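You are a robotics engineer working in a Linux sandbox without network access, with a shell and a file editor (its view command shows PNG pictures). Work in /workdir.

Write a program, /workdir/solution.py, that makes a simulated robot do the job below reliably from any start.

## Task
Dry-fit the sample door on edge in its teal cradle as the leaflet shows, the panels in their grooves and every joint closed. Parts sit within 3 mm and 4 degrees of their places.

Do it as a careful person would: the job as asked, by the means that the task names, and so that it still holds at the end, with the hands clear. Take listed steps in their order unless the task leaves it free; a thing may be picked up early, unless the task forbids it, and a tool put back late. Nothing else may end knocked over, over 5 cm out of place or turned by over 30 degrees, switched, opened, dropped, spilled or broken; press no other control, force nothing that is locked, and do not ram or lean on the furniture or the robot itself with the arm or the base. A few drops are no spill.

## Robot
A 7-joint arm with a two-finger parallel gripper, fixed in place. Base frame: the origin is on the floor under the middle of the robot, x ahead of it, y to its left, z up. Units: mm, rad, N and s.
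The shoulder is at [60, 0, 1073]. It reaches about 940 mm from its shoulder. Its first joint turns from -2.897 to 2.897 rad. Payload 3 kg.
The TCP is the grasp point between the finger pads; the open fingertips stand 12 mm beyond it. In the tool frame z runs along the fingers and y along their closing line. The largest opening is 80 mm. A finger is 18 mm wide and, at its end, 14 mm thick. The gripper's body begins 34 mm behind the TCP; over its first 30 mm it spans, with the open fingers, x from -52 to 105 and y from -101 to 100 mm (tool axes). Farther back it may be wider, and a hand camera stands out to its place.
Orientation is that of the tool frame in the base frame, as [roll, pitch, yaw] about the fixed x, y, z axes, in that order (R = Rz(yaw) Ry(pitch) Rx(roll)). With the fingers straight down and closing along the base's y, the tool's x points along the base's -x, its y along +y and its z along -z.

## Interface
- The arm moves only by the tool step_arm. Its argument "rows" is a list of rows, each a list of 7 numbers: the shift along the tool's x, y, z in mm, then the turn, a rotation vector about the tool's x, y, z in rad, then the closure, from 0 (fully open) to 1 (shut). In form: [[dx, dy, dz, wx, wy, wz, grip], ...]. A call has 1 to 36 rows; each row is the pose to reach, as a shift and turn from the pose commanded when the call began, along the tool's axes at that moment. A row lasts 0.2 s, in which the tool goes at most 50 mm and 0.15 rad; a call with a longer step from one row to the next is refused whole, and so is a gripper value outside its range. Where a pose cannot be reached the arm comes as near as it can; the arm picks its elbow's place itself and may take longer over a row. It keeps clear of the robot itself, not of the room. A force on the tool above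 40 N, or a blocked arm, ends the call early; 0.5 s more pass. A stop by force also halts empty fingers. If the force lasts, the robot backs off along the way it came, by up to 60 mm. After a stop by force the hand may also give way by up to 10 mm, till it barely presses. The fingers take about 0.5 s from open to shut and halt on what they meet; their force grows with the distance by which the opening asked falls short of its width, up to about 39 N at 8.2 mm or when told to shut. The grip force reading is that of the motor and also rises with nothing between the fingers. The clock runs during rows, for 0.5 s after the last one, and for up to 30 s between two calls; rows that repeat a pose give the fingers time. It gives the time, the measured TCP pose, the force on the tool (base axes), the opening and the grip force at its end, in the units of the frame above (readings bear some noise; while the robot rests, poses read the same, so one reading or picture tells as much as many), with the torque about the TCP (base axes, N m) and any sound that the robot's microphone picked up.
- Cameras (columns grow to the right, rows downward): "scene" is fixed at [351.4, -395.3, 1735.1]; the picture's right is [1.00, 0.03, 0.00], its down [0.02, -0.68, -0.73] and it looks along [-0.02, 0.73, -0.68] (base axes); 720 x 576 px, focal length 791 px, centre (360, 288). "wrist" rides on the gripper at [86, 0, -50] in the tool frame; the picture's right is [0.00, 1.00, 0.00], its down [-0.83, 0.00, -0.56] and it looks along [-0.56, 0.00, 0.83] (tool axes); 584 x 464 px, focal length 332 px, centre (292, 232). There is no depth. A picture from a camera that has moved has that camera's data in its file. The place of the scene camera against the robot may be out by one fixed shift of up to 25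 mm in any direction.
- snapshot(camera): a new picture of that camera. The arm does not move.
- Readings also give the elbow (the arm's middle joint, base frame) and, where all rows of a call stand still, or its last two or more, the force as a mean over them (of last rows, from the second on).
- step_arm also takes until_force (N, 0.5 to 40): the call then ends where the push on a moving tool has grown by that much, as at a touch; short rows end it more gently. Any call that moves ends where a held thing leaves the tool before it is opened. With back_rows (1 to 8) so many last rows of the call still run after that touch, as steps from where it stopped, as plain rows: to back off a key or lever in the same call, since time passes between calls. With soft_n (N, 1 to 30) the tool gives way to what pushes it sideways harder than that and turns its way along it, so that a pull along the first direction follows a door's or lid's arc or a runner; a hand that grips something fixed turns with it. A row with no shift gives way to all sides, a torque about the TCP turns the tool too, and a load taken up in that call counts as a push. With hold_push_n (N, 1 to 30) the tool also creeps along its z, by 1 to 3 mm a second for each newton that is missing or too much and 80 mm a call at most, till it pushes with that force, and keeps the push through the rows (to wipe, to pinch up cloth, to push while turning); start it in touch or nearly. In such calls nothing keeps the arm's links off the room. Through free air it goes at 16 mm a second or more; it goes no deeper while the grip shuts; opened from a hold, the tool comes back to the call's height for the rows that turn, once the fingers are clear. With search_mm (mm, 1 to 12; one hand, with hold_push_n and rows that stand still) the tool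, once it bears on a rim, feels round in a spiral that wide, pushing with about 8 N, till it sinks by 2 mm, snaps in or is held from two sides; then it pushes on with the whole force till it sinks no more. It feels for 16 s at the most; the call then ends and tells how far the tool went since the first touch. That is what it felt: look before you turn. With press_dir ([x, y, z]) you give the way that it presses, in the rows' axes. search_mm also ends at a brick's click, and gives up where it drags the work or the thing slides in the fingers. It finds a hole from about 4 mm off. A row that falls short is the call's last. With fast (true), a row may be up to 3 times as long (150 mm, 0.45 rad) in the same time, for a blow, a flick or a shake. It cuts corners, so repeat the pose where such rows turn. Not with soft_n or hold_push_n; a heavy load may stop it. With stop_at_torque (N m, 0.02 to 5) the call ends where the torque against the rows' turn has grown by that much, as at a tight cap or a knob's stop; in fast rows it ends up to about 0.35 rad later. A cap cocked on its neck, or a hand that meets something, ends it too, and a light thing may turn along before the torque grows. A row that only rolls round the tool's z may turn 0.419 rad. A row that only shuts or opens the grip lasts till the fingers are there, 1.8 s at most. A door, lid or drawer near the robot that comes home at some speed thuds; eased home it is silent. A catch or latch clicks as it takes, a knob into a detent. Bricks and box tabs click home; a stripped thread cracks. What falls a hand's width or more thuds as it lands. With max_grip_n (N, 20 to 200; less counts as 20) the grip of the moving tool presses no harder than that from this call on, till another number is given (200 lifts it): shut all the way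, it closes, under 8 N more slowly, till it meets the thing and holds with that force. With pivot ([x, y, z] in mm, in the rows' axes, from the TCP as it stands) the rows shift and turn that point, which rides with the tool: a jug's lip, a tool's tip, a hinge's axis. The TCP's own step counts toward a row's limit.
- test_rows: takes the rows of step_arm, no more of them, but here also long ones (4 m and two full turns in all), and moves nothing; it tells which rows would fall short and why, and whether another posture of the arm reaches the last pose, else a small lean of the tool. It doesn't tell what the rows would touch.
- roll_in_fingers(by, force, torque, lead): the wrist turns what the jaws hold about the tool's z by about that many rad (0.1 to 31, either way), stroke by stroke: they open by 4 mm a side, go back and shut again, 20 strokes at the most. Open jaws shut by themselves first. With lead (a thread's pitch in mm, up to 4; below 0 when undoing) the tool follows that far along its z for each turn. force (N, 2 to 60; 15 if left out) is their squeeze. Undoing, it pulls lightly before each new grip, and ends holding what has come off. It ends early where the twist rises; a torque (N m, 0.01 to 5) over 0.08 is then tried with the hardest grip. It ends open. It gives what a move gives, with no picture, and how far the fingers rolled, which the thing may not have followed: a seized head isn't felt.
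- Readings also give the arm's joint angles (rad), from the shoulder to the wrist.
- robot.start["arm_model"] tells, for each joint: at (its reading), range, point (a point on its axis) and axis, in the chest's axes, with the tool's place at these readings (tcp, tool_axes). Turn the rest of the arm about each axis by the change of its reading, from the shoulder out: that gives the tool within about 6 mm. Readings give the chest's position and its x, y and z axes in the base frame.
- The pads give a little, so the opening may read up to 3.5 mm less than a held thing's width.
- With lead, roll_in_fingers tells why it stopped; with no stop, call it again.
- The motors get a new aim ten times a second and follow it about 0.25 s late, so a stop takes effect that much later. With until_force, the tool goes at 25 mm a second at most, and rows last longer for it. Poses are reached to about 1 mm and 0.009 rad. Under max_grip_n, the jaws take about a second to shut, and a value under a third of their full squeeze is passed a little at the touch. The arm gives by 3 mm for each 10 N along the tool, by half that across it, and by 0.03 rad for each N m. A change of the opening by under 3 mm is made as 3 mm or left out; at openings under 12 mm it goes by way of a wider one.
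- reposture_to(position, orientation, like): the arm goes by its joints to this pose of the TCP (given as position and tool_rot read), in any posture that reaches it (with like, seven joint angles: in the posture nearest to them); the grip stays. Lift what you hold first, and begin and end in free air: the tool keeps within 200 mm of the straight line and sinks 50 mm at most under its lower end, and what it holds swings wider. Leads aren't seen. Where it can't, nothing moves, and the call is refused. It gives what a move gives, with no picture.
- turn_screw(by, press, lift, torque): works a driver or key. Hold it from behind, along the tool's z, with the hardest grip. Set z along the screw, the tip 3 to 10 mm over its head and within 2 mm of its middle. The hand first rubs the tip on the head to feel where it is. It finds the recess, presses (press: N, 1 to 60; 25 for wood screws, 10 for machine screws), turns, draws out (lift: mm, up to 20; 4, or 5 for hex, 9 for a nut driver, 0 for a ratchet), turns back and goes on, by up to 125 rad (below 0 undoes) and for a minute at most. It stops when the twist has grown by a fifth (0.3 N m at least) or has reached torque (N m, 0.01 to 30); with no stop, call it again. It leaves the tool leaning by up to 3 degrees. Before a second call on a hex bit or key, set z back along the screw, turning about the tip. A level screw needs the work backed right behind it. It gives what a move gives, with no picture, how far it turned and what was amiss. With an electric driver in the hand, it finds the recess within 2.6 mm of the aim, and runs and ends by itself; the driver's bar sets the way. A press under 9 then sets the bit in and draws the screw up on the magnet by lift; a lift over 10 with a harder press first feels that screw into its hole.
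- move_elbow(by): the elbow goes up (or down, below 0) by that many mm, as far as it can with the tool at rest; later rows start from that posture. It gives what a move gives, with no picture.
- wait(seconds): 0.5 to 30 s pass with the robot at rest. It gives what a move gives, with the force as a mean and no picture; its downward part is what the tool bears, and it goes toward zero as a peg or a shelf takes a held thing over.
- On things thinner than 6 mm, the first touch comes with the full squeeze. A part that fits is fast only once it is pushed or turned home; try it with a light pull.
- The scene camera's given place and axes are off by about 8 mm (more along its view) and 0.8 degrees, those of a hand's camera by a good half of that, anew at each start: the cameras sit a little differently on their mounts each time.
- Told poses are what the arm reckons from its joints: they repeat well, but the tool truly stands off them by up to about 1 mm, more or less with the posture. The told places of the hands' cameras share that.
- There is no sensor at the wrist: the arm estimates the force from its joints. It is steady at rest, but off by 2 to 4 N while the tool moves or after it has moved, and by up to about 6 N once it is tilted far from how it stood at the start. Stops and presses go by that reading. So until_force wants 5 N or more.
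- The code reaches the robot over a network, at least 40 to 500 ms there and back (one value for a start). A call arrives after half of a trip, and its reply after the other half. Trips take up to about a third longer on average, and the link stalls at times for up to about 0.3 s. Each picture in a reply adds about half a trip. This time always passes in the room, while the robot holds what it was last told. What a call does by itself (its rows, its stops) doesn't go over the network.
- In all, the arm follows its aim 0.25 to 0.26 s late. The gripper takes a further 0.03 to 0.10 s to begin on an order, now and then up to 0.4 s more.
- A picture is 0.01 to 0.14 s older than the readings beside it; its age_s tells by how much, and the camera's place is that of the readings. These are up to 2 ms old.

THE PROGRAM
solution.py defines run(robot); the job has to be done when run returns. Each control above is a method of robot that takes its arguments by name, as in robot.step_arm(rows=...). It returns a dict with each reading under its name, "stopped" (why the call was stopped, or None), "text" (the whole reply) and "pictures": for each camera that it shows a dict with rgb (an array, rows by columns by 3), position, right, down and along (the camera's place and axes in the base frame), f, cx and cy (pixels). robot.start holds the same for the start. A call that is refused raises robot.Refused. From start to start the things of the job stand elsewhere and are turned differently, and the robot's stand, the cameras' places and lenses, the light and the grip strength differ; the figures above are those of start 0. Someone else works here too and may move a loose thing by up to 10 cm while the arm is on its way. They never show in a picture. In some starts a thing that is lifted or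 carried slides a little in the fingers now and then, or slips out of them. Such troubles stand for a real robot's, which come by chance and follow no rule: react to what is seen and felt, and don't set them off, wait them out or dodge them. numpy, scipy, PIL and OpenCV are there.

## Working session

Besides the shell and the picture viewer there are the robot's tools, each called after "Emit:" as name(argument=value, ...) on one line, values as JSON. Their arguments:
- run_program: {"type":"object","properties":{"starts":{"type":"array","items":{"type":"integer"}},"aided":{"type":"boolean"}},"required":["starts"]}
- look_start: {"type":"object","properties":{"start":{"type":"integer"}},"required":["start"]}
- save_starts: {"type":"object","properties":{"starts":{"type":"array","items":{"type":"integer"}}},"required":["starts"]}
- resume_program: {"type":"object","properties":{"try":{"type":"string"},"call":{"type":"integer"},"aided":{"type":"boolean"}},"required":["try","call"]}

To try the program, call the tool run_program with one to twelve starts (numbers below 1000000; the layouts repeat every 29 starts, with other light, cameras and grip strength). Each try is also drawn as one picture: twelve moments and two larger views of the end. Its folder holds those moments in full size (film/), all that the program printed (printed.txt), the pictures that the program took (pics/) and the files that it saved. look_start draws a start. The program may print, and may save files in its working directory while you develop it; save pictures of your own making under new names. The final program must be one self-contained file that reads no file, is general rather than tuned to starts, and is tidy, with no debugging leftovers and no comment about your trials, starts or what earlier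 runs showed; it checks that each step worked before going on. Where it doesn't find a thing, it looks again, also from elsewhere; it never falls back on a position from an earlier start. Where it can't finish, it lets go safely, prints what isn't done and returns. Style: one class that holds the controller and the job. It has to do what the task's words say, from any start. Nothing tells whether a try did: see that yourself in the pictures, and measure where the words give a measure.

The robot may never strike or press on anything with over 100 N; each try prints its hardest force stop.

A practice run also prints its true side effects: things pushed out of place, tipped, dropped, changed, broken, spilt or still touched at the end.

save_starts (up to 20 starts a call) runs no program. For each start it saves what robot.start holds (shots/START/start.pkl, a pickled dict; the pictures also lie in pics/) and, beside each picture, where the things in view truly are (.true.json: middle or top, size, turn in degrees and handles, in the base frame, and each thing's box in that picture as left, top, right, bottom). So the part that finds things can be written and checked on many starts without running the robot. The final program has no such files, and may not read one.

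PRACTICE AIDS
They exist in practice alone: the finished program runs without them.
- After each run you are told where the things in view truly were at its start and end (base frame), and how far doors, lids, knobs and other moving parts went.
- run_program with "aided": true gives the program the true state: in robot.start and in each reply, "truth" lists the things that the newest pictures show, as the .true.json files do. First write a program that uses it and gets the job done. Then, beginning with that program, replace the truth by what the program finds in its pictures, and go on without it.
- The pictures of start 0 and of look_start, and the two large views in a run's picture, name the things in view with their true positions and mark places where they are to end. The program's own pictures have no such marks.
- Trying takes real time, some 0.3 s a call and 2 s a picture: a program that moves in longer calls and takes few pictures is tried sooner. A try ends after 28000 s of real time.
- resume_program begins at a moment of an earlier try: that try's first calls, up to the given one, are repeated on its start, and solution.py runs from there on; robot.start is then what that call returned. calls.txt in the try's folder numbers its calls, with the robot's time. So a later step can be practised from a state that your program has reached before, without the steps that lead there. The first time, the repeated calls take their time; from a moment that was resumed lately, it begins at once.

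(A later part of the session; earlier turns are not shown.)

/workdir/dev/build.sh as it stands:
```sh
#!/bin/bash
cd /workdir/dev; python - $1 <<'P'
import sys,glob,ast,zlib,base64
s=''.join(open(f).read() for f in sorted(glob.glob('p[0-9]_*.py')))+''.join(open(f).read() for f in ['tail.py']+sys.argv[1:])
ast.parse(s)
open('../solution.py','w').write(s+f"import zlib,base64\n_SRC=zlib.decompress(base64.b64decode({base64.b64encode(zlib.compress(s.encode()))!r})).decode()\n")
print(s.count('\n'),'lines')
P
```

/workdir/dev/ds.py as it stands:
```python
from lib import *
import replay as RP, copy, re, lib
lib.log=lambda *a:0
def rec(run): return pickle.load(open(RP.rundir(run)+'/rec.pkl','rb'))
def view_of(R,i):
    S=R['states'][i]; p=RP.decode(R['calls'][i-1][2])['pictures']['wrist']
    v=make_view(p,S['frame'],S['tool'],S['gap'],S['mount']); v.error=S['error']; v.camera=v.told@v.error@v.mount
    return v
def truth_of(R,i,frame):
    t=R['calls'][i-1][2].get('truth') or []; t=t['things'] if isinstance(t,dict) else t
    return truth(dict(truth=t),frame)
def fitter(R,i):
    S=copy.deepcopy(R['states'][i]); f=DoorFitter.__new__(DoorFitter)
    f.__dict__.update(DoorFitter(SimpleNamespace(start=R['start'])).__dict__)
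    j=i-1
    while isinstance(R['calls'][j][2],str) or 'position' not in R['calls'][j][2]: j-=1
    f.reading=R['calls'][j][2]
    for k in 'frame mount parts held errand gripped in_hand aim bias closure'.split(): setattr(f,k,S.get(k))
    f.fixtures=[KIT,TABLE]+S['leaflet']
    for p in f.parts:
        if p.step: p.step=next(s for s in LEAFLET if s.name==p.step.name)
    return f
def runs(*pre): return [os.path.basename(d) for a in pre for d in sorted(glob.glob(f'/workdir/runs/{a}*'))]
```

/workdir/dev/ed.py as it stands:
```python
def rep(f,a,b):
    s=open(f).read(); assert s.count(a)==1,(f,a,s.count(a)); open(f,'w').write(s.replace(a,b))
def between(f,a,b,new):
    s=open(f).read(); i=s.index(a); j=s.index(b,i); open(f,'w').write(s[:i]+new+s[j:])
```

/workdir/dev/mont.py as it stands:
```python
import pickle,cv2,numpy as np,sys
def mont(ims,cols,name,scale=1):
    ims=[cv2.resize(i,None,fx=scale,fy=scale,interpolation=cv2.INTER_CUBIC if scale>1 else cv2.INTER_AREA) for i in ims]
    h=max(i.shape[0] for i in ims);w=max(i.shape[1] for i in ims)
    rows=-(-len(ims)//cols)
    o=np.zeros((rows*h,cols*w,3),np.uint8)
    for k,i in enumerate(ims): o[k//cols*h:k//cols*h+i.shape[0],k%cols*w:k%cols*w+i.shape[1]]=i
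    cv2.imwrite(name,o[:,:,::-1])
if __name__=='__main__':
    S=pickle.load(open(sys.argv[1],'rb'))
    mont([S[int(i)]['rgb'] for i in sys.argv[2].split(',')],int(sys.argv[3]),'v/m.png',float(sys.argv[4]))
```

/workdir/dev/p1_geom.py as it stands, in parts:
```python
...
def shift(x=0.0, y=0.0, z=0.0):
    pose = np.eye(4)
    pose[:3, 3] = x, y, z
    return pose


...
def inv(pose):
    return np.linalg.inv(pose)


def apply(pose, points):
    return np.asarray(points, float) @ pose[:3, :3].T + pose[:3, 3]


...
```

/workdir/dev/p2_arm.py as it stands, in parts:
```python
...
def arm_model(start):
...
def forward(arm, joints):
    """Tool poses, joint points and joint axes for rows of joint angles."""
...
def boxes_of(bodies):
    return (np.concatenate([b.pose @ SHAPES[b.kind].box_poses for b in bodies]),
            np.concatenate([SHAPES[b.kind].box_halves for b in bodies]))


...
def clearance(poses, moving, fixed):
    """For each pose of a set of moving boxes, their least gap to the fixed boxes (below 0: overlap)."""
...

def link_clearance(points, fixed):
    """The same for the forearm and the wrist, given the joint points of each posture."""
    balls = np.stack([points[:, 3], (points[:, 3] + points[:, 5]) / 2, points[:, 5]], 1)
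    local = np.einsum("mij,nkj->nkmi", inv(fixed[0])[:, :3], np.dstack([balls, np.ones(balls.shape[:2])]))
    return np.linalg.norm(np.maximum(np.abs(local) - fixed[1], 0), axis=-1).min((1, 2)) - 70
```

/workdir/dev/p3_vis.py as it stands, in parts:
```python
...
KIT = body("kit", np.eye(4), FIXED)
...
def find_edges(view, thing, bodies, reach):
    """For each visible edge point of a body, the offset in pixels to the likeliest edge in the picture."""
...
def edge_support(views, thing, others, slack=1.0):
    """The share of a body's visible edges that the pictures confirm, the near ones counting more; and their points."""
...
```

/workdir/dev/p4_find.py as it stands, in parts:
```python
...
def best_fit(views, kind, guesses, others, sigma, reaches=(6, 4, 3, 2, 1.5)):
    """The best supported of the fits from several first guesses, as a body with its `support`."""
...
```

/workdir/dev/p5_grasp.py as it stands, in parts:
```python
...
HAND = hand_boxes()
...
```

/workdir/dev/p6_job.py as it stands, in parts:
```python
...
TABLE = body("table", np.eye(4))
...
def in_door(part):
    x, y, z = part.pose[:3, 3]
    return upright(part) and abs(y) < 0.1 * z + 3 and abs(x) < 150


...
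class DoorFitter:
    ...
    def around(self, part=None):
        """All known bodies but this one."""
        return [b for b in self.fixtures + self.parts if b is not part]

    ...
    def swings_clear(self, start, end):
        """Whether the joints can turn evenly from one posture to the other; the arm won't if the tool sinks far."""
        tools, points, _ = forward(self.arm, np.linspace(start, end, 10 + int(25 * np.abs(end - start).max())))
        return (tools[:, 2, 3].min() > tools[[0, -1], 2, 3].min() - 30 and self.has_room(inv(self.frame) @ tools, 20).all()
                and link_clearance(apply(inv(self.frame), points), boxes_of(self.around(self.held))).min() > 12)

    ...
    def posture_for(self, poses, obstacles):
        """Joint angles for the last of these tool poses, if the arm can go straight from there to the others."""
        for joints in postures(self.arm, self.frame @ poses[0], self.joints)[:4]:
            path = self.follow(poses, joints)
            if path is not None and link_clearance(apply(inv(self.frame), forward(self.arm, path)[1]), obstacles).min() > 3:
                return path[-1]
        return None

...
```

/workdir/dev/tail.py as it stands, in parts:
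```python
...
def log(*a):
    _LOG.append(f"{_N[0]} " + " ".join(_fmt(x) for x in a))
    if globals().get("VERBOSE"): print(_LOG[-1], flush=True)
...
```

View /workdir/runs/026_start168/film.png

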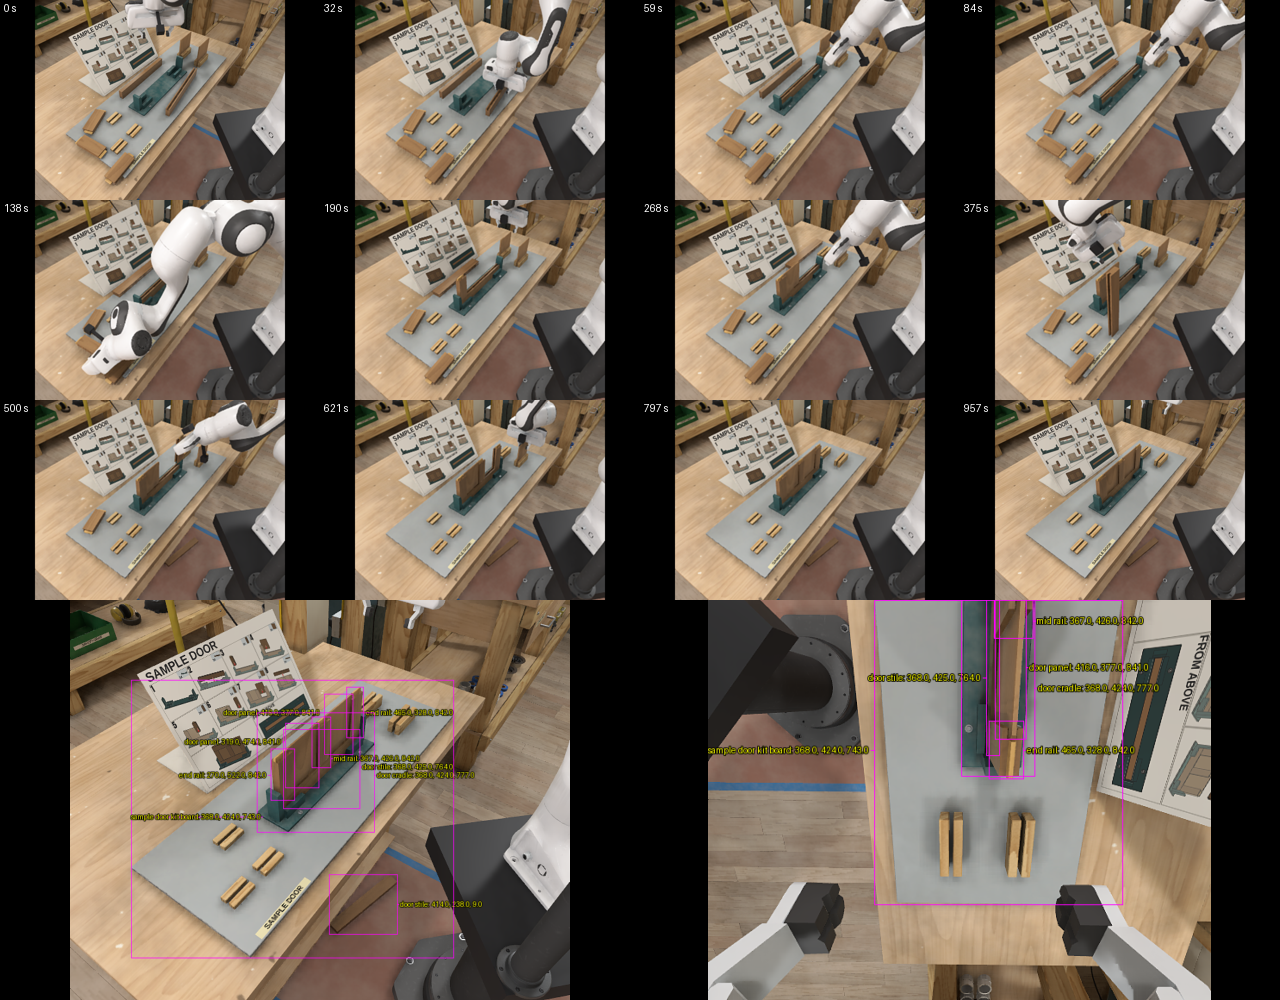

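```bash
cd /workdir/dev; python - <<'P'
from ds import *
R=rec('026_start168'); frame=list(R['states'].values())[0]['frame']
for i in range(148,170):
    n,k,r=R['calls'][i-1]
    if isinstance(r,str): print(i,n,r); continue
    s=''
    if 'position' in r:
        T=shift(*r['position']); T[:3,:3]=Rotation.from_euler('xyz',r['tool_rot']).as_matrix(); T=inv(frame)@T
        s=f"{T[:3,3].round()} z{T[:3,2].round(2)} y{T[:3,1].round(2)} F{r['force']} gap{r['finger_gap']} t{r['time_s']}"
    t=[(x[0],x[1].round()) for x in truth_of(R,i,frame) if 'stile' in x[0] and abs(x[1][1])>10]
    print(i,n,s,t,r.get('sound') or [l for l in r['text'].split('\n') if 'sound' in l or 'thud' in l])
P
grep -A3 "^15[0-4]" ../runs/026_start168/log.txt | head; ls ../runs/026_start168/film | head -20
```

```text
148 reposture_to [-231. -116.  220.] z[-0.   -0.9  -0.44] y[ 1. -0.  0.] F[2.4, -3.6, 2.2] gap44.9 t361.5 [('door stile', array([-230., -124.,  220.]))] []
149 step_arm [-230. -116.  200.] z[-0.   -0.9  -0.44] y[ 1. -0.  0.] F[3.2, -3.0, 1.8] gap44.9 t362.3 [('door stile', array([-230., -124.,  200.]))] []
150 snapshot  [('door stile', array([-230., -124.,  200.]))] []
151 step_arm [-230. -119.  168.] z[-0.   -0.9  -0.43] y[ 1.   -0.    0.01] F[1.7, -2.7, 1.5] gap44.9 t364.5 [('door stile', array([-229., -126.,  168.]))] []
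152 snapshot  [('door stile', array([-229., -126.,  167.]))] []
153 step_arm [-230. -119.  168.] z[ 0.   -0.9  -0.43] y[ 1.   -0.    0.01] F[1.6, -3.2, 0.3] gap44.9 t365.6 [('door stile', array([-229., -126.,  168.]))] []
154 step_arm [-230. -119.  160.] z[ 0.   -0.9  -0.43] y[ 1.   -0.    0.01] F[2.0, -3.7, 4.0] gap44.9 t367.5 [('door stile', array([-229., -126.,  160.]))] []
155 step_arm [-230. -119.  160.] z[ 0.   -0.9  -0.43] y[ 1.   -0.    0.01] F[2.3, -3.3, 4.2] gap58.7 t368.8 [('door stile', array([-229., -128.,  160.]))] []
156 step_arm [-230.  -56.  191.] z[ 0.   -0.9  -0.43] y[ 1.   -0.    0.01] F[2.0, -4.7, 3.6] gap58.7 t370.8 [('door stile', array([-227., -128.,  160.]))] []
157 step_arm [-230.  -56.  191.] z[ 0.   -0.9  -0.43] y[ 1.   -0.    0.01] F[1.6, -4.0, 3.5] gap79.9 t372.0 [('door stile', array([-228., -129.,  160.]))] []
158 step_arm [-230.  -56.  211.] z[ 0.   -0.9  -0.43] y[ 1.   -0.    0.01] F[0.9, -2.0, 0.1] gap79.9 t372.9 [('door stile', array([-228., -129.,  160.]))] []
159 reposture_to [-114.  -31.  275.] z[ 0.31 -0.56 -0.77] y[ 0.4  -0.66  0.63] F[3.3, -2.4, 0.7] gap79.9 t375.4 [('door stile', array([-228., -129.,  160.]))] []
160 reposture_to [  -0. -159.  260.] z[ 0.    0.42 -0.91] y[-1.  0. -0.] F[1.7, -0.5, 3.0] gap79.9 t379.9 [('door stile', array([-228., -129.,  160.]))] []
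161 snapshot  [('door stile', array([-228., -129.,  160.]))] []
162 reposture_to [   0. -185.  306.] z[-0.  0. -1.] y[-1.  0.  0.] F[1.1, -2.0, 1.5] gap79.9 t382.0 [('door stile', array([-228., -129.,  160.]))] []
163 snapshot  [('door stile', array([-228., -129.,  160.]))] []
164 reposture_to [-301.  -86.  368.] z[-0.   -0.29 -0.96] y[-1. -0.  0.] F[1.3, -3.6, 0.2] gap79.9 t385.0 [('door stile', array([-228., -129.,  160.]))] []
165 step_arm [-300.  -86.  329.] z[-0.   -0.29 -0.96] y[-1. -0.  0.] F[0.7, -3.7, 3.0] gap79.9 t386.1 [('door stile', array([-228., -129.,  160.]))] []
166 snapshot  [('door stile', array([-228., -129.,  160.]))] []
167 step_arm [-301.  -86.  368.] z[-0.   -0.29 -0.96] y[-1. -0.  0.] F[0.5, -1.9, 2.2] gap79.9 t387.5 [('door stile', array([-228., -129.,  160.]))] []
168 reposture_to [-329.  -50.  340.] z[-0.1   0.03 -0.99] y[ 0.99 -0.02 -0.1 ] F[0.4, -2.6, -1.1] gap79.9 t392.4 [('door stile', array([-228., -129.,  160.]))] []
169 reposture_to [-339.  -37.  310.] z[-0.27  0.16 -0.95] y[ 0.5   0.87 -0.  ] F[2.8, -1.7, 2.0] gap79.9 t394.5 [('door stile', array([-228., -129.,  160.]))] []
150 hold top stile 0.91 [1.1 -0.17 -2.5 0.02 0.68 -0.04] [-230.6 -122.4 200.2]
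152 hold top stile 0.91 [1 -0.37 -2.4 0.16 1 -0.36] [-230.2 -125 168.2]
154 lower [-0.27 -0.16 0.67] [2 -3.7 4] True
161 inspect end rail 0.63 [-138.1 0.18 110] 0.05 True
161 inspect panel 0.81 [-70 -0.07 109.5] 0.01 True
161 inspect bottom stile 0.81 [-0.09 0.23 32.5] 0.04 True
00_0s.png
01_32s.png
02_59s.png
03_84s.png
04_138s.png
05_190s.png
06_268s.png
07_375s.png
08_500s.png
09_621s.png
10_797s.png
11_957s.png
```

```bash
cd /workdir/dev; python - <<'P'
from ds import *
R=rec('026_start168'); frame=list(R['states'].values())[0]['frame']
for i in range(169,190):
    n,k,r=R['calls'][i-1]
    if isinstance(r,str): print(i,n,r); continue
    s=''
    if 'position' in r:
        T=shift(*r['position']); T[:3,:3]=Rotation.from_euler('xyz',r['tool_rot']).as_matrix(); T=inv(frame)@T
        s=f"{T[:3,3].round()} z{T[:3,2].round(2)} t{r['time_s']}"
    t=[(x[1].round()) for x in truth_of(R,i,frame) if 'stile' in x[0] and abs(x[1][1])>10]
    print(i,n,s,t,r.get('sound') or '')
P
grep "^187 stock" ../runs/026_start168/log.txt; python vw.py 026_start168 161,163,166,170 2 0.8 2>&1 | tail -3; cat vw.py
```

```text
169 reposture_to [-339.  -37.  310.] z[-0.27  0.16 -0.95] t394.5 [array([-228., -129.,  160.])] 
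170 snapshot  [array([-228., -129.,  160.])] 
171 reposture_to [-265.  -45.  371.] z[ 0.13  0.44 -0.89] t396.9 [array([-228., -129.,  160.])] 
172 reposture_to [-63. -51. 533.] z[ 0.1   0.67 -0.74] t399.1 [array([-228., -129.,  160.])] 
173 reposture_to [-42. -71. 312.] z[-0.43  0.25 -0.87] t401.7 [array([-228., -129.,  160.])] 
174 snapshot  [array([-228., -129.,  160.])] 
175 reposture_to [162. -50. 356.] z[-0.25 -0.   -0.97] t409.0 [array([-228., -129.,  160.])] 
176 snapshot  [array([-228., -129.,  160.])] 
177 reposture_to [ 300. -153.  309.] z[-0.01 -0.09 -1.  ] t423.6 [array([-228., -129.,  160.])] 
178 snapshot  [array([-228., -129.,  160.])] 
179 reposture_to [ -4.  90. 293.] z[-0.42 -0.   -0.91] t426.9 [array([-228., -129.,  160.])] 
180 snapshot  [array([-228., -129.,  160.])] 
181 reposture_to [-117.   90.  293.] z[ 0.42  0.   -0.91] t431.2 [array([-228., -129.,  160.])] 
182 snapshot  [array([-228., -129.,  160.])] 
183 reposture_to [  -0. -220.  285.] z[-0.   -0.21 -0.98] t434.3 [array([-228., -129.,  160.])] 
184 snapshot  [array([-228., -129.,  160.])] 
185 reposture_to [-156.  -92.  395.] z[ 0.18  0.01 -0.98] t437.5 [array([-228., -129.,  160.])] 
186 reposture_to [-451. -110.  297.] z[ 0.01  0.   -1.  ] t439.3 [array([-228., -129.,  160.])] 
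187 snapshot  [array([-228., -129.,  160.])] 
188 reposture_to [-455. -126.  100.] z[ 0.63  0.03 -0.77] t472.2 [array([-228., -129.,  160.])] 
189 step_arm [-455. -126.   84.] z[ 0.63  0.02 -0.77] t473.2 [array([-228., -129.,  160.])] 
187 stock [bot[-0 0 33]0.75 pan[-70 -0 109]0.80 end[-138 0 110]0.76 pan[310 -60 65]0.80 end[-331 105 10]0.77 mid[-425 -125 10]0.76]
from ds import *
from mont import mont
R=rec(sys.argv[1])
mont([view_of(R,int(i)).image.clip(0,255).astype(np.uint8) for i in sys.argv[2].split(',')],int(sys.argv[3]),'/workdir/v/m.png',float(sys.argv[4]))
```

```bash
cd /workdir/dev; python ovs.py 026_start168 161,163,166,170,174,176,184,187 4 0.6; cat ovs.py; cat p3_vis.py
```

```text
161 inspect [('end rail', array([-331.,  105.,    9.]), 108, 90), ('mid rail', array([-425., -126.,    9.]), -88, 90), ('end rail', array([-138.,   -1.,  110.]), 0, 180)]
163 survey [('end rail', array([-331.,  105.,    9.]), 108, 90), ('mid rail', array([-425., -126.,    9.]), -88, 90), ('end rail', array([-138.,   -1.,  110.]), 0, 180)]
166 survey [('end rail', array([-331.,  105.,    9.]), 108, 90), ('mid rail', array([-425., -126.,    9.]), -88, 90), ('end rail', array([-138.,   -1.,  110.]), 0, 180)]
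170 survey [('end rail', array([-331.,  105.,    9.]), 108, 90), ('mid rail', array([-425., -126.,    9.]), -88, 90), ('end rail', array([-138.,   -1.,  110.]), 0, 180)]
174 survey [('end rail', array([-331.,  105.,    9.]), 108, 90), ('mid rail', array([-425., -126.,    9.]), -88, 90), ('end rail', array([-138.,   -1.,  110.]), 0, 180)]
176 survey [('end rail', array([-331.,  105.,    9.]), 108, 90), ('mid rail', array([-425., -126.,    9.]), -88, 90), ('end rail', array([-138.,   -1.,  110.]), 0, 180)]
184 take_stock [('end rail', array([-331.,  105.,    9.]), 108, 90), ('mid rail', array([-425., -126.,    9.]), -88, 90), ('end rail', array([-138.,   -1.,  110.]), 0, 180)]
187 take_stock [('end rail', array([-331.,  105.,    9.]), 108, 90), ('mid rail', array([-425., -126.,    9.]), -88, 90), ('end rail', array([-138.,   -1.,  110.]), 0, 180)]
# overlay of the recorded beliefs on given looks: ovs.py RUN ids cols scale
from ds import *
from mont import mont
R=rec(sys.argv[1]); out=[]
for i in map(int,sys.argv[2].split(',')):
    S=R['states'][i]; out.append(draw(view_of(R,i),S['parts'],[KIT],1))
    print(i,S['where'],[(t[0],t[1].round(),round(t[2]),t[3]) for t in truth_of(R,i,S['frame']) if 'rail' in t[0]])
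mont(out,int(sys.argv[3]),'/workdir/v/m.png',float(sys.argv[4]))

# ---------------------------------------------------------------- pictures

FIXED = [1e-3] * 6
ARM_SIGMA = [0.7, 0.7, 0.7, 0.1, 0.1, 0.1]
MOUNT_SIGMA = [8, 8, 8, 0.45, 0.45, 0.45]
KIT = body("kit", np.eye(4), FIXED)


def make_view(picture, frame, tool=None, gap=80.0, mount=np.eye(4)):
    """A picture with its camera, in the given frame; with the tool's pose, the fingers count as hiding things."""
    told = shift(*picture["position"])
    axes = np.array([picture["right"], picture["down"], picture["along"]]).T
    told[:3, :3] = Rotation.from_matrix(axes).as_matrix()
    told = inv(frame) @ told
    return SimpleNamespace(
        image=cv2.GaussianBlur(picture["rgb"].astype(np.float32), (0, 0), 0.6), focal=picture["f"],
        centre=np.array([picture["cx"], picture["cy"]]) - 0.5, told=told, error=np.eye(4), mount=mount,
        camera=told @ mount, tool=tool, fingers=None if tool is None else finger_shape(gap), tints=None)


def true_tool(view):
    return view.told @ view.error @ inv(view.told) @ view.tool


def project(view, points):
    local = apply(inv(view.camera), points)
    return local[..., :2] / np.maximum(local[..., 2:], 1.0) * view.focal + view.centre


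def in_frame(view, pixels, border=3):
    return ((pixels > border) & (pixels < 2 * view.centre - border)).all(-1)


def sample(image, pixels):
    return cv2.remap(image, pixels.astype(np.float32), None, cv2.INTER_LINEAR, borderMode=cv2.BORDER_REPLICATE)


def hidden(view, points, bodies):
    """Which of the points lie behind a body or a finger."""
    covered = np.zeros(len(points), bool)
    solids = [(SHAPES[b.kind], b.pose, 0.2) for b in bodies]
    if view.fingers:
        solids.append((view.fingers, true_tool(view), -1.5))
    for shape, pose, shrink in solids:
        eye = apply(inv(pose), view.camera[:3, 3])
        rays = (points - view.camera[:3, 3]) @ pose[:3, :3]
        for planes in shape.hulls:
            slope = planes[:, :3] @ rays.T + 1e-9
            crossing = -(planes[:, :3] @ eye + planes[:, 3] + shrink)[:, None] / slope
            enter = np.where(slope < 0, crossing, 0).max(0)
            covered |= np.maximum(enter, 0) < np.where(slope > 0, crossing, 1).min(0).clip(None, 1)
    return covered


def find_edges(view, thing, bodies, reach):
    """For each visible edge point of a body, the offset in pixels to the likeliest edge in the picture."""
    shape = SHAPES[thing.kind]
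    points = apply(thing.pose, shape.points)
    pixels = project(view, points)
    keep = np.flatnonzero(in_frame(view, pixels, reach + 2))
    if thing.kind != "pads":
        keep = keep[~hidden(view, points[keep], bodies)]
    if len(keep) < 5:
        return None
    points, pixels, numbers = points[keep], pixels[keep], shape.numbers[keep]
    along = project(view, points + shape.directions[keep] @ thing.pose[:3, :3].T) - pixels
    normals = along[:, ::-1] * [1, -1] / (np.linalg.norm(along, axis=1, keepdims=True) + 1e-9)
    steps = np.arange(-reach - 1.5, reach + 1.51, 0.5)
    colours = sample(view.image, pixels[:, None] + steps[:, None] * normals[:, None])
    slopes = (colours[:, 2:] - colours[:, :-2]) / (colours[:, 2:] + colours[:, :-2] + 80).mean(2, keepdims=True)
    same = (numbers[1:] == numbers[:-1])[:, None, None]
    pooled = slopes.copy()
    pooled[1:] += np.where(same, slopes[:-1], slopes[1:])
    pooled[:-1] += np.where(same, slopes[1:], slopes[:-1])
    contrast = np.linalg.norm(pooled - 0.5 * pooled.mean(2, keepdims=True), axis=2)
    left, middle, right = contrast[:, :-2], contrast[:, 1:-1], contrast[:, 2:]
    offsets = steps[2:-2] + 0.25 * (left - right) / np.minimum(left - 2 * middle + right, -1e-9)
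    strength = np.where((middle > left) & (middle >= right), middle ** 2 / (middle ** 2 + 0.05 ** 2), 0)
    best = (strength * np.exp(-0.5 * (steps[2:-2] / (0.8 * reach + 0.5)) ** 2)).argmax(1)
    rows = np.arange(len(best))
    return SimpleNamespace(points=points, normals=normals, offsets=np.clip(offsets[rows, best], -reach - 1, reach + 1),
                           strength=strength[rows, best], scale=np.linalg.norm(along, axis=1))


def fit(views, things, others, reaches, settle=False, mounting=False):
    """Moves the things until their edges lie on those of the pictures.

    Each thing carries `sigma`, how far it may shift (mm) and turn (degrees) along its own axes.
    With `settle` each view's `error` (of the told arm pose) is fitted too, with `mounting` their common `mount`.
    """
    sigma = np.array([t.sigma for t in things] + [ARM_SIGMA if settle else FIXED] * len(views)
                     + [MOUNT_SIGMA if mounting else FIXED], float)
    sigma[:, 3:] = np.radians(sigma[:, 3:])
    prior = 1 / sigma.ravel() ** 2
    anchors = [inv(t.pose) for t in things]
    for reach in reaches:
        rows, matches = [], []
        for k, view in enumerate(views):
            for i, thing in enumerate(things + ([body("pads", true_tool(view))] if mounting else [])):
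                found = find_edges(view, thing, things + others, reach)
                if found is None:
                    continue
                local = apply(inv(view.camera), found.points)
                pull = np.c_[found.normals, -(found.normals * local[:, :2]).sum(1) / local[:, 2]]
                pull *= view.focal / local[:, 2:]
                jac = np.zeros((len(pull), len(sigma), 6))
                jac[:, -1] = -np.c_[pull, np.cross(local, pull)]
                if i < len(things):
                    pull = pull @ view.camera[:3, :3].T @ thing.pose[:3, :3]
                    jac[:, i] = np.c_[pull, np.cross(apply(inv(thing.pose), found.points), pull)]
                    jac[:, len(things) + k] = jac[:, -1]
                rows.append(jac.reshape(len(pull), -1))
                matches.append((found.offsets, found.strength))
        if not rows:
            return
        jac, (offsets, strength) = np.concatenate(rows), np.hstack(matches)
        drift = np.concatenate([to_twist(a @ t.pose) for a, t in zip(anchors, things)]
                               + [to_twist(v.error) * settle for v in views] + [to_twist(views[0].mount) * mounting])
        step = np.zeros(len(prior))
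        for scale in np.array([0.6, 0.4, 0.3, 0.25]) * reach:
            weights = 0.1 * strength / (1 + ((offsets - jac @ step) / scale) ** 2) / min(scale, 0.6) ** 2
            step = np.linalg.solve(jac.T * weights @ jac + np.diag(prior), jac.T @ (weights * offsets) - prior * drift)
        changes = [from_twist(twist) for twist in step.reshape(-1, 6)]
        for thing, change in zip(things, changes):
            thing.pose = thing.pose @ change
        for view, change in zip(views, changes[len(things):]):
            if settle or mounting:
                view.error, view.mount = view.error @ change, view.mount @ changes[-1]
                view.camera = view.told @ view.error @ view.mount


def edge_support(views, thing, others, slack=1.0):
    """The share of a body's visible edges that the pictures confirm, the near ones counting more; and their points."""
    found = list(filter(None, (find_edges(view, thing, [thing] + others, 2.5 * slack) for view in views)))
    if not found:
        return 0.0, 0
    hits = np.concatenate([f.strength * np.exp(-0.5 * (f.offsets / slack) ** 2) for f in found])
    return np.average(hits, weights=np.concatenate([f.scale ** 2 + 1e-6 for f in found])), len(hits)


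def plan_view(view, image, plane, xs, ys):
    """The image as seen square on to a plane, and where it is valid."""
    pixels = project(view, apply(plane, np.stack(np.broadcast_arrays(xs, ys[:, None], 0.0), -1)))
    return sample(image, pixels), in_frame(view, pixels)


def find_cradle(view, shoulder, height):
    """Score and rough kit pose of the teal bar that best matches the cradle's base."""
    red, green, blue = np.log(view.image + 8).transpose(2, 0, 1)
    tint = (green + blue) / 2 - red
    tint -= np.clip(np.percentile(tint, 75), -0.1, 0.1)
    teal = np.clip((tint - 0.12) / 0.15, 0, 1) * np.clip((0.25 - np.abs(green - blue)) / 0.1, 0, 1)
    xs, ys = np.arange(-700, 701, 5.0), np.arange(250, 951, 5.0)
    best = (-1.0, None)
    for angle in range(-180, 0, 3):
        plane = shift(shoulder[0], shoulder[1], height) @ turn(z=angle)
        seen, valid = plan_view(view, teal.astype(np.float32), plane @ shift(z=CRADLE_FLOOR), xs, ys)
        inner, outer = (cv2.boxFilter(seen * valid, -1, size, normalize=False) for size in ((73, 17), (93, 37)))
        score = inner / (73 * 17) - 1.5 * (outer - inner) / (93 * 37 - 73 * 17)
        row, column = np.unravel_index(score.argmax(), score.shape)
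        if score[row, column] > best[0]:
            best = (score[row, column], plane @ shift(xs[column], ys[row]))
    return best


def mount_from_pads(views):
    """A first guess of the hand camera's mounting error, from where the open fingers' pads show."""
    grey = np.log(np.mean([view.image.mean(2) for view in views], 0) + 20)
    points = SHAPES["pads"].points[::2]
    inward = np.sign(points[:, 1:2]) * [0, 44.5, 0] + [5, 0, -3] - points
    inward *= 1.3 / np.linalg.norm(inward, axis=1, keepdims=True)
    shifts = np.array(list(product(np.arange(-18, 18.1), np.arange(-18, 18.1), np.arange(-24, 24.1, 2))))
    view = views[0]
    levels = []
    for side in (points - inward, points + inward):
        local = apply(inv(view.told) @ view.tool, side)[:, None] - shifts
        pixels = local[..., :2] / local[..., 2:] * view.focal + view.centre
        levels.append(np.hstack([sample(grey, part) for part in np.array_split(pixels, 2, 1)]))
    return shift(*shifts[np.tanh(2 * (levels[0] - levels[1])).mean(0).argmax()])
```

View /workdir/v/m.png

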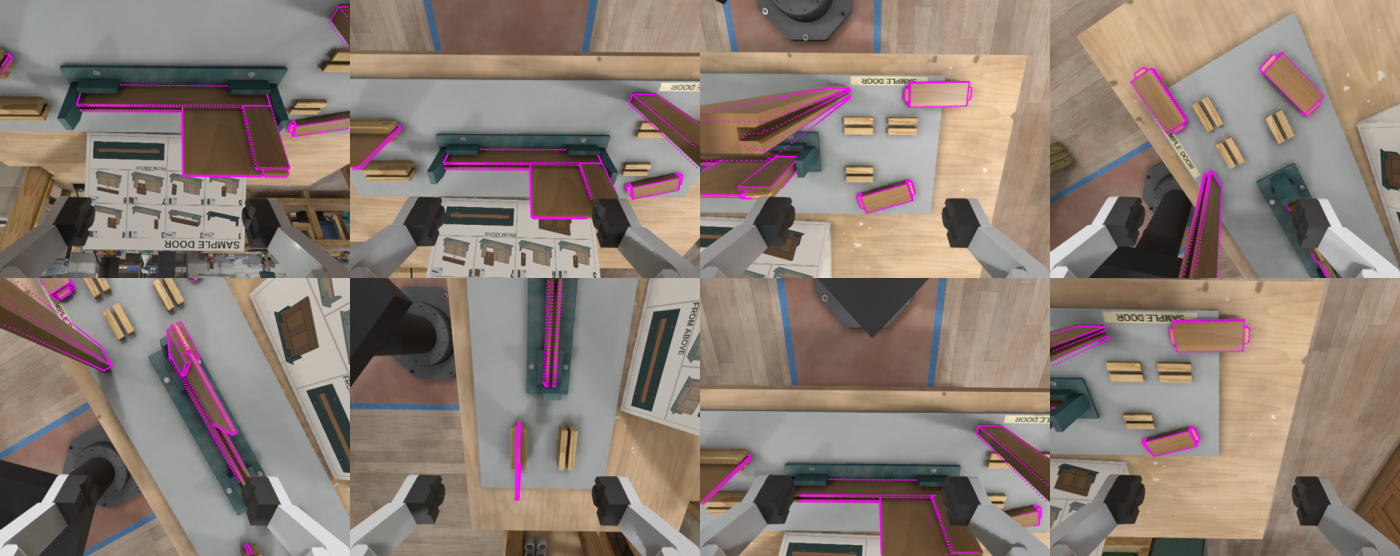

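```bash
cd /workdir/dev; cat > calls.py <<'P'
from ds import *
R=rec(sys.argv[1]); frame=list(R['states'].values())[0]['frame']
for rng in sys.argv[2:]:
  a,b=map(int,rng.split('-'))
  for i in range(a,b+1):
    n,k,r=R['calls'][i-1]
    if isinstance(r,str): print(i,n,r); continue
    if 'position' not in r: continue
    T=shift(*r['position']); T[:3,:3]=Rotation.from_euler('xyz',r['tool_rot']).as_matrix(); T=inv(frame)@T
    t=[(x[1].round().tolist(),round(x[2])) for x in truth_of(R,i,frame) if 'stile' in x[0] and abs(x[1][1])>10]
    print(i,n[:4],f"{T[:3,3].round()} z{T[:3,2].round(2)} x{T[:3,0].round(2)} F{r['force']} g{r['finger_gap']} q{np.round(r['joint angles'],2).tolist()}",t,(r['stopped'] or '')[:60])
  print()
print(list(R['states'].values())[-1]['leaflet'][0].pose[:3,3])
P
python calls.py 026_start163 611-613 650-654 719-721; python calls.py 026_start167 630-632; grep -n "dragged.*stopped" ../runs/026_start166/log.txt | cut -c1-100
```

```text
611 step [213. 113.  32.] z[-0. -0. -1.] x[ 0.1 -1.   0. ] F[-1.8, 0.6, 6.2] g55.9 q[-0.05, 0.81, -0.06, 1.7, 0.07, 0.64, -0.25] [([205.0, 112.0, 9.0], 6)] stopped in row 8: the force on the tool changed by as much a
612 step [213. 114.  32.] z[ 0.  0. -1.] x[ 0.1 -1.  -0. ] F[0.1, 1.3, 8.7] g55.9 q[-0.06, 0.81, -0.06, 1.7, 0.07, 0.64, -0.26] [([205.0, 112.0, 9.0], 6)] 
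613 step [209.  98.  32.] z[-0.    0.01 -1.  ] x[ 0.1  -0.99 -0.01] F[-0.7, 0.7, 1.2] g55.9 q[-0.05, 0.77, -0.06, 1.78, 0.08, 0.59, -0.26] [([204.0, 106.0, 9.0], 6)] stopped in row 6: the force on the tool passed its limit at 

651 step [235. 109.  88.] z[-0.02  0.12 -0.99] x[ 0.99  0.11 -0.  ] F[-1.4, 0.9, 1.1] g59.9 q[-0.21, 0.65, 0.06, 1.85, -0.01, 0.52, -1.84] [([204.0, 106.0, 9.0], 6)] 
652 step [231. 109.  54.] z[-0.    0.11 -0.99] x[0.99 0.11 0.01] F[1.1, -0.1, -0.1] g59.9 q[-0.19, 0.73, 0.05, 1.82, -0.03, 0.49, -1.81] [([204.0, 106.0, 9.0], 6)] 
653 step [232. 114.  27.] z[-0.    0.12 -0.99] x[0.99 0.11 0.01] F[-0.5, 1.1, 1.0] g59.9 q[-0.17, 0.8, 0.03, 1.78, -0.0, 0.44, -1.83] [([204.0, 106.0, 9.0], 6)] 
654 step [232. 116.  28.] z[-0.    0.13 -0.99] x[0.99 0.11 0.01] F[-0.7, 0.5, 0.6] g60.2 q[-0.18, 0.8, 0.04, 1.78, -0.0, 0.43, -1.83] [([204.0, 107.0, 9.0], 6)] stopped in row 2: the arm was blocked (forearm on something 

719 step [234. 102.  88.] z[-0.01  0.13 -0.99] x[-0.99 -0.1   0.  ] F[-0.8, -0.6, 1.2] g59.9 q[-0.18, 0.64, 0.03, 1.88, 0.04, 0.5, 1.29] [([204.0, 100.0, 9.0], 6)] 
720 step [235. 103.  54.] z[-0.01  0.11 -0.99] x[-1.   -0.09 -0.  ] F[-0.2, -1.6, 0.8] g59.9 q[-0.16, 0.72, 0.01, 1.84, 0.03, 0.47, 1.3] [([204.0, 100.0, 9.0], 6)] 
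721 step [234. 103.  26.] z[-0.01  0.11 -0.99] x[-1.   -0.09 -0.  ] F[0.2, 0.7, 0.6] g59.9 q[-0.16, 0.78, 0.01, 1.82, 0.04, 0.44, 1.3] [([204.0, 100.0, 9.0], 6)] stopped in row 9: the arm was blocked (forearm on something 

[ 22.53 172.57 -10.98]
630 step [132. 100.  33.] z[ 0.01 -0.19 -0.98] x[-0.04  0.98 -0.19] F[-1.5, -3.5, 9.9] g56.1 q[0.55, 0.91, 0.2, 1.49, -0.22, 0.96, -3.13] [([130.0, 106.0, 10.0], 3)] 
631 step [132. 100.  33.] z[ 0.01 -0.15 -0.99] x[-0.04  0.99 -0.15] F[-1.8, -2.2, 11.0] g55.9 q[0.55, 0.89, 0.2, 1.52, -0.23, 0.9, -3.13] [([130.0, 106.0, 10.0], 3)] 
632 step [134. 100.  34.] z[ 0.01 -0.15 -0.99] x[-0.04  0.99 -0.15] F[0.0, -0.6, 2.1] g56.1 q[0.54, 0.89, 0.2, 1.52, -0.23, 0.9, -3.13] [([130.0, 106.0, 10.0], 3)] stopped in row 3: the force on the tool passed its limit at 

[-16.67 179.71 -11.02]
```

```bash
cd /workdir/dev; python - <<'P'
from ds import *
def show(run,ids):
    R=rec(run); S=[s for k,s in R['states'].items() if k<ids[0]][-1]; frame=S['frame']; arm=arm_model(R['start'])
    for i in ids:
        n,k,r=R['calls'][i-1]; q=np.array(r['joint angles'])
        T,P,A=forward(arm,q[None]); P=apply(inv(frame),P); A=A@frame[:3,:3]
        door=[p for p in S['parts'] if in_door(p)]
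        print(run,i,'door',link_clearance(P,boxes_of(door)).round(),'leaf',link_clearance(P,boxes_of(S['leaflet'])).round(),'hand',clearance(inv(frame)@T,HAND,boxes_of(door+[KIT]+S['leaflet'])).round(),'P3',P[0,3].round(),'P4',P[0,4].round(),'P5',P[0,5].round(),'A5',A[0,5].round(2),'P6',P[0,6].round(),(r['stopped'] or '')[:200])
show('026_start163',[612,613,653,654,721,747,773]); show('026_start167',[586,591,631,632])
import re,glob
for f in glob.glob('/workdir/runs/0[12]*/log.txt'):
    for l in open(f):
        if 'blocked' in l or '40 N' in l: print(f[14:26],l[:100].strip())
P
```

```text
026_start163 612 door [9.] leaf [178.] hand [30.] P3 [ 160. -265.  499.] P4 [198.  27. 239.] P5 [198.  27. 239.] A5 [-0.99  0.15  0.  ] P6 [212. 114. 132.] 
026_start163 613 door [4.] leaf [193.] hand [17.] P3 [ 158. -271.  510.] P4 [195.  10. 239.] P5 [195.  10. 239.] A5 [-0.99  0.15  0.  ] P6 [209.  98. 133.] stopped in row 6: the force on the tool passed its limit at 40 N (the readings are from after the stop); the commanded pose is now the measured one
026_start163 653 door [6.] leaf [190.] hand [5.] P3 [ 185. -270.  503.] P4 [219.   3. 222.] P5 [219.   3. 222.] A5 [-0.99  0.15  0.02] P6 [231. 103. 127.] 
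026_start163 654 door [6.] leaf [190.] hand [5.] P3 [ 185. -270.  503.] P4 [219.   2. 222.] P5 [219.   2. 222.] A5 [-0.99  0.15  0.02] P6 [232. 103. 127.] stopped in row 2: the arm was blocked (forearm on something outside); the commanded pose is now the measured one
026_start163 721 door [7.] leaf [197.] hand [13.] P3 [ 182. -272.  508.] P4 [220.  -6. 222.] P5 [220.  -6. 222.] A5 [-0.98  0.18  0.03] P6 [235.  92. 126.] stopped in row 9: the arm was blocked (forearm on something outside); the commanded pose is now the measured one
026_start163 747 door [11.] leaf [194.] hand [11.] P3 [ 180. -270.  505.] P4 [226.  -2. 221.] P5 [226.  -2. 221.] A5 [-0.97  0.23  0.03] P6 [246.  96. 126.] stopped in row 2: the arm was blocked (forearm on something outside); the commanded pose is now the measured one
026_start163 773 door [13.] leaf [195.] hand [12.] P3 [ 189. -273.  506.] P4 [227.  -3. 223.] P5 [227.  -3. 223.] A5 [-0.99  0.17  0.02] P6 [242.  96. 127.] stopped in row 9: the arm was blocked (forearm on something outside); the commanded pose is now the measured one
026_start167 586 door [82.] leaf [215.] hand [44.] P3 [ 132. -295.  516.] P4 [132.  45. 320.] P5 [132.  45. 320.] A5 [-1.   -0.04  0.  ] P6 [129. 115. 200.] 
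026_start167 591 door [19.] leaf [179.] hand [14.] P3 [ 144. -276.  474.] P4 [154.  48. 251.] P5 [154.  48. 251.] A5 [-1.   -0.03 -0.  ] P6 [152. 117. 132.] 
026_start167 631 door [17.] leaf [180.] hand [15.] P3 [ 136. -275.  477.] P4 [136.  45. 250.] P5 [136.  45. 250.] A5 [-1.   -0.06  0.  ] P6 [132. 116. 131.] 
026_start167 632 door [19.] leaf [181.] hand [16.] P3 [ 137. -276.  478.] P4 [138.  46. 253.] P5 [138.  46. 253.] A5 [-1.   -0.05  0.  ] P6 [134. 116. 134.] stopped in row 3: the force on the tool passed its limit at 40 N (the readings are from after the stop); the commanded pose is now the measured one
026_start167 632 dragged -3.1 [0 -0.6 2.1] stopped in row 3: the force on the tool passed its limit at 40 N (the
026_start163 613 dragged -2.1 [-0.7 0.7 1.2] stopped in row 6: the force on the tool passed its limit at 40 N (th
026_start163 654 MISHAP the arm was blocked
026_start163 721 MISHAP the arm was blocked
026_start163 747 MISHAP the arm was blocked
026_start163 773 MISHAP the arm was blocked
```

```bash
cd /workdir/dev; python - <<'P'
from ed import *
between('p2_arm.py','def link_clearance(','    local = np.einsum','''def link_clearance(arm, joints, frame, fixed):
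    """The same for the forearm and the wrist, whose motor stands out to one side; the boxes are given in `frame`."""
    _, points, axes = forward(arm, joints)
    elbow, wrist = points[:, 3], points[:, 5]
    balls = apply(inv(frame), np.stack([elbow, (elbow + wrist) / 2, wrist, wrist + 60 * axes[:, 5]], 1))
''')
rep('p6_job.py','''        tools, points, _ = forward(self.arm, np.linspace(start, end, 10 + int(25 * np.abs(end - start).max())))
''','''        path = np.linspace(start, end, 10 + int(25 * np.abs(end - start).max()))
        tools = forward(self.arm, path)[0]
''')
rep('p6_job.py','link_clearance(apply(inv(self.frame), points), boxes_of(self.around(self.held)))','link_clearance(self.arm, path, self.frame, boxes_of(self.around(self.held)))')
rep('p6_job.py','link_clearance(apply(inv(self.frame), forward(self.arm, path)[1]), obstacles)','link_clearance(self.arm, path, self.frame, obstacles)')
P
./build.sh >/dev/null; cat lib.py | head -30; timeout 560 python - <<'P'
from ds import *
for run in runs('025','026_start163','026_start167','026_start166'):
    R=rec(run); arm=arm_model(R['start']); ks=sorted(R['states']); out=[]
    for i,(n,k,r) in enumerate(R['calls'],1):
        if isinstance(r,str) or 'position' not in r or i<ks[0]: continue
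        S=R['states'][max(k for k in ks if k<=i)]
        c=link_clearance(arm,np.array([r['joint angles']]),S['frame'],boxes_of([p for p in S['parts'] if p is not S['held']]+[KIT,TABLE]+S['leaflet']))[0]
        if c<8: out.append(f"{i}:{c:.0f}"+'!'*bool(r['stopped'] and ('blocked' in r['stopped'] or '40 N' in r['stopped'])))
    print(run,' '.join(out),flush=True)
P
```

```text
import sys,os,time,glob
os.environ.setdefault('OMP_NUM_THREADS','1')
sys.path.insert(0,'/workdir/dev')
for f in sorted(glob.glob('/workdir/dev/p[0-9]_*.py')): exec(compile(open(f).read(),f,'exec'))
from data import *
np.set_printoptions(suppress=True,linewidth=200,precision=2)
def draw(view,things,others=[],sc=1,col=(255,0,255)):
    im=cv2.resize(view.image.clip(0,255).astype(np.uint8),None,fx=sc,fy=sc,interpolation=cv2.INTER_CUBIC)
    for t in things:
        P=apply(t.pose,SHAPES[t.kind].points);u=project(view,P)[~hidden(view,P,things+others)]
        for a in u[in_frame(view,u)]: cv2.circle(im,tuple(np.round(((a+.5)*sc-.5)*8).astype(int)),6,col,-1,cv2.LINE_AA,3)
    return im
def calib(D):
    V=[make_view(x,np.eye(4),x['tool']) for x in D['shots'][:5]]
    m=mount_from_pads(V)
    V=[make_view(x,np.eye(4),x['tool'],80,m) for x in D['shots'][:5]]
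    sc,k=find_cradle(V[0],[60,0],732)
    kit=body('kit',k,[20,20,10,.01,.01,3])
    fit(V[:1],[kit],[],[10,7,5,3]);fit(V,[kit],[],[12,9,6])
    fit(V,[kit],[],[6,5,4,3,2,1.5,1.5],True,True)
    W=[make_view(x,kit.pose,inv(kit.pose)@x['tool'],80,V[0].mount) for x in D['shots']]
    for w in W: fit([w],[body('kit',np.eye(4),FIXED)],[],[5,3,2,1.5],True)
    return kit.pose,W
def truth(D,kit):
    out=[]
    for x in D['truth']:
        if x['name'] in('door stile','end rail','mid rail','door panel'):
            out.append((x['name'],apply(inv(kit),x['centre']),(x['yaw']-np.degrees(np.arctan2(kit[1,0],kit[0,0]))+180)%360-180,x['tilt']))
    return out
def cviews(s):
025_start148 150:7 223:3 224:2
025_start149 218:-8 219:-8
025_start150 248:-9 249:-9
025_start151 61:-7 266:-9 267:-9
025_start152 262:-10 263:-10
025_start153 175:8
025_start154 221:-11 222:-10
025_start155 
025_start156 300:-9 301:-8
025_start157 264:-9 265:-9
025_start158 90:4 457:-8 458:-9
025_start159 296:3 297:3
026_start163 228:-9 229:-8 567:4 568:-5 569:-5 611:4 612:3 613:-3! 652:7 653:-20 654:-20! 655:-20 720:8 721:-21! 722:-21 745:8 746:-20 747:-20! 748:-20 772:7 773:-19! 774:-20
026_start167 237:-10 238:-10 793:-4 794:-5 795:-5
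026_start166 237:-9 238:-9 750:3
```

```bash
cd /workdir/dev; python - <<'P'
from ed import *
rep('p2_arm.py','''    return np.linalg.norm(np.maximum(np.abs(local) - fixed[1], 0), axis=-1).min((1, 2)) - 70''',
'''    return (np.linalg.norm(np.maximum(np.abs(local) - fixed[1], 0), axis=-1).min(2) - [70, 70, 70, 57]).min(1)''')
# finder weights
rep('p3_vis.py','''    return np.average(hits, weights=np.concatenate([f.scale ** 2 + 1e-6 for f in found])), len(hits)''',
'''    return np.average(hits, weights=np.concatenate([f.scale ** 2 + 1e-6 for f in found])), len(hits)''')
P
cat > st.py <<'P'
from ds import *
import lib
for run,ids in (('026_start168',(163,166,170,174,176)),('026_start163',None),('026_start160',None),('026_start162',None),('026_start164',None),('025_start158',None)):
    R=rec(run)
    if ids is None:
        ks=[k for k,s in sorted(R['states'].items()) if s['where'] in('survey','<listcomp>') and any('stile' in p.kind and abs(p.pose[2,0])>.9 for p in s['parts'])][:5]; ids=ks
    V=[view_of(R,i) for i in ids]; S=R['states'][ids[0]]
    p=next(p for p in S['parts'] if 'stile' in p.kind and abs(p.pose[2,0])>.9); others=[KIT]+[q for q in S['parts'] if q is not p]
    b=best_fit(V,p.kind,[p.pose],others,[6,6,6,4,4,4])
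    print(run,ids,p.pose[:3,3].round(),b.pose[:3,3].round(1),b.pose[:3,0].round(2),round(b.support,2),[(round(edge_support([v],b,others)[0],2),round(find_edges(v,b,[b]+others,2.5).scale.max(),1)) for v in V if find_edges(v,b,[b]+others,2.5)],[t[1].round(1) for t in truth_of(R,ids[-1],S['frame']) if t[1][2]>150])
P
python st.py
```

```text
026_start168 (163, 166, 170, 174, 176) [-230. -125.  160.] [-229.8 -127.6  161. ] [-0.01  0.01  1.  ] 0.38 [(np.float64(0.79), np.float64(1.4)), (np.float64(0.25), np.float64(3.9)), (np.float64(0.85), np.float64(1.6)), (np.float64(0.28), np.float64(2.2))] [array([-228. , -128.6,  160.1])]
026_start163 [899, 901, 904, 908, 910] [ 230. -125.  160.] [ 230.9 -126.3  160.7] [-0. -0.  1.] 0.59 [(np.float64(0.45), np.float64(1.2)), (np.float64(0.7), np.float64(0.8)), (np.float64(0.67), np.float64(2.2))] [array([ 229.8, -125.9,  160.3])]
026_start160 [565, 567, 570, 573, 576] [ 230. -125.  160.] [ 228.3 -125.8  160.3] [ 0. -0.  1.] 0.8 [(np.float64(0.81), np.float64(1.3)), (np.float64(0.82), np.float64(0.8)), (np.float64(0.79), np.float64(2.2))] [array([ 228. , -125.6,  159.9])]
026_start162 [498, 500, 503, 506, 508] [ 380. -125.  160.] [ 382.7 -124.9  158.6] [ 0.01 -0.    1.  ] 0.76 [(np.float64(0.76), np.float64(1.2))] [array([ 381.6, -124.7,  160.3])]
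026_start164 [454, 456, 459, 462, 464] [ 230. -125.  160.] [ 229.5 -125.3  161.4] [ 0. -0.  1.] 0.77 [(np.float64(0.74), np.float64(1.2)), (np.float64(0.9), np.float64(0.8)), (np.float64(0.78), np.float64(2.1))] [array([ 228.9, -125.6,  160.2])]
025_start158 [64, 66, 69, 72, 74] [ 230. -125.  160.] [ 231.4 -125.9  160.3] [-0. -0.  1.] 0.85 [(np.float64(0.85), np.float64(1.3)), (np.float64(0.84), np.float64(0.8)), (np.float64(0.85), np.float64(2.1))] []
```

```bash
cd /workdir/dev; sed -i 's/b=best_fit(V,p.kind,\[p.pose\],others,\[6,6,6,4,4,4\])/b=best_fit(V,p.kind,[p.pose],others,[6,6,6,4,4,4],(12,9,6,4,3,2,1.5))/' st.py; python st.py | sed 's/np.float64//g' | cut -c1-220
```

```text
026_start168 (163, 166, 170, 174, 176) [-230. -125.  160.] [-229.8 -127.6  162.2] [-0.01  0.01  1.  ] 0.33 [((0.8), (1.4)), ((0.17), (3.9)), ((0.85), (1.6)), ((0.26), (2.3))] [array([-228. , -128.6,  160.1])]
026_start163 [899, 901, 904, 908, 910] [ 230. -125.  160.] [ 230.8 -126.3  160.8] [-0.01 -0.    1.  ] 0.58 [((0.45), (1.2)), ((0.72), (0.8)), ((0.66), (2.2))] [array([ 229.8, -125.9,  160.3])]
026_start160 [565, 567, 570, 573, 576] [ 230. -125.  160.] [ 228.2 -125.8  160.3] [ 0. -0.  1.] 0.8 [((0.81), (1.3)), ((0.82), (0.8)), ((0.79), (2.2))] [array([ 228. , -125.6,  159.9])]
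026_start162 [498, 500, 503, 506, 508] [ 380. -125.  160.] [ 382.7 -124.9  158.7] [ 0.01 -0.    1.  ] 0.76 [((0.76), (1.2))] [array([ 381.6, -124.7,  160.3])]
026_start164 [454, 456, 459, 462, 464] [ 230. -125.  160.] [ 229.5 -125.3  161.5] [ 0. -0.  1.] 0.77 [((0.74), (1.2)), ((0.89), (0.8)), ((0.78), (2.1))] [array([ 228.9, -125.6,  160.2])]
025_start158 [64, 66, 69, 72, 74] [ 230. -125.  160.] [ 231.4 -125.8  160.3] [-0. -0.  1.] 0.85 [((0.85), (1.3)), ((0.84), (0.8)), ((0.85), (2.1))] []
```

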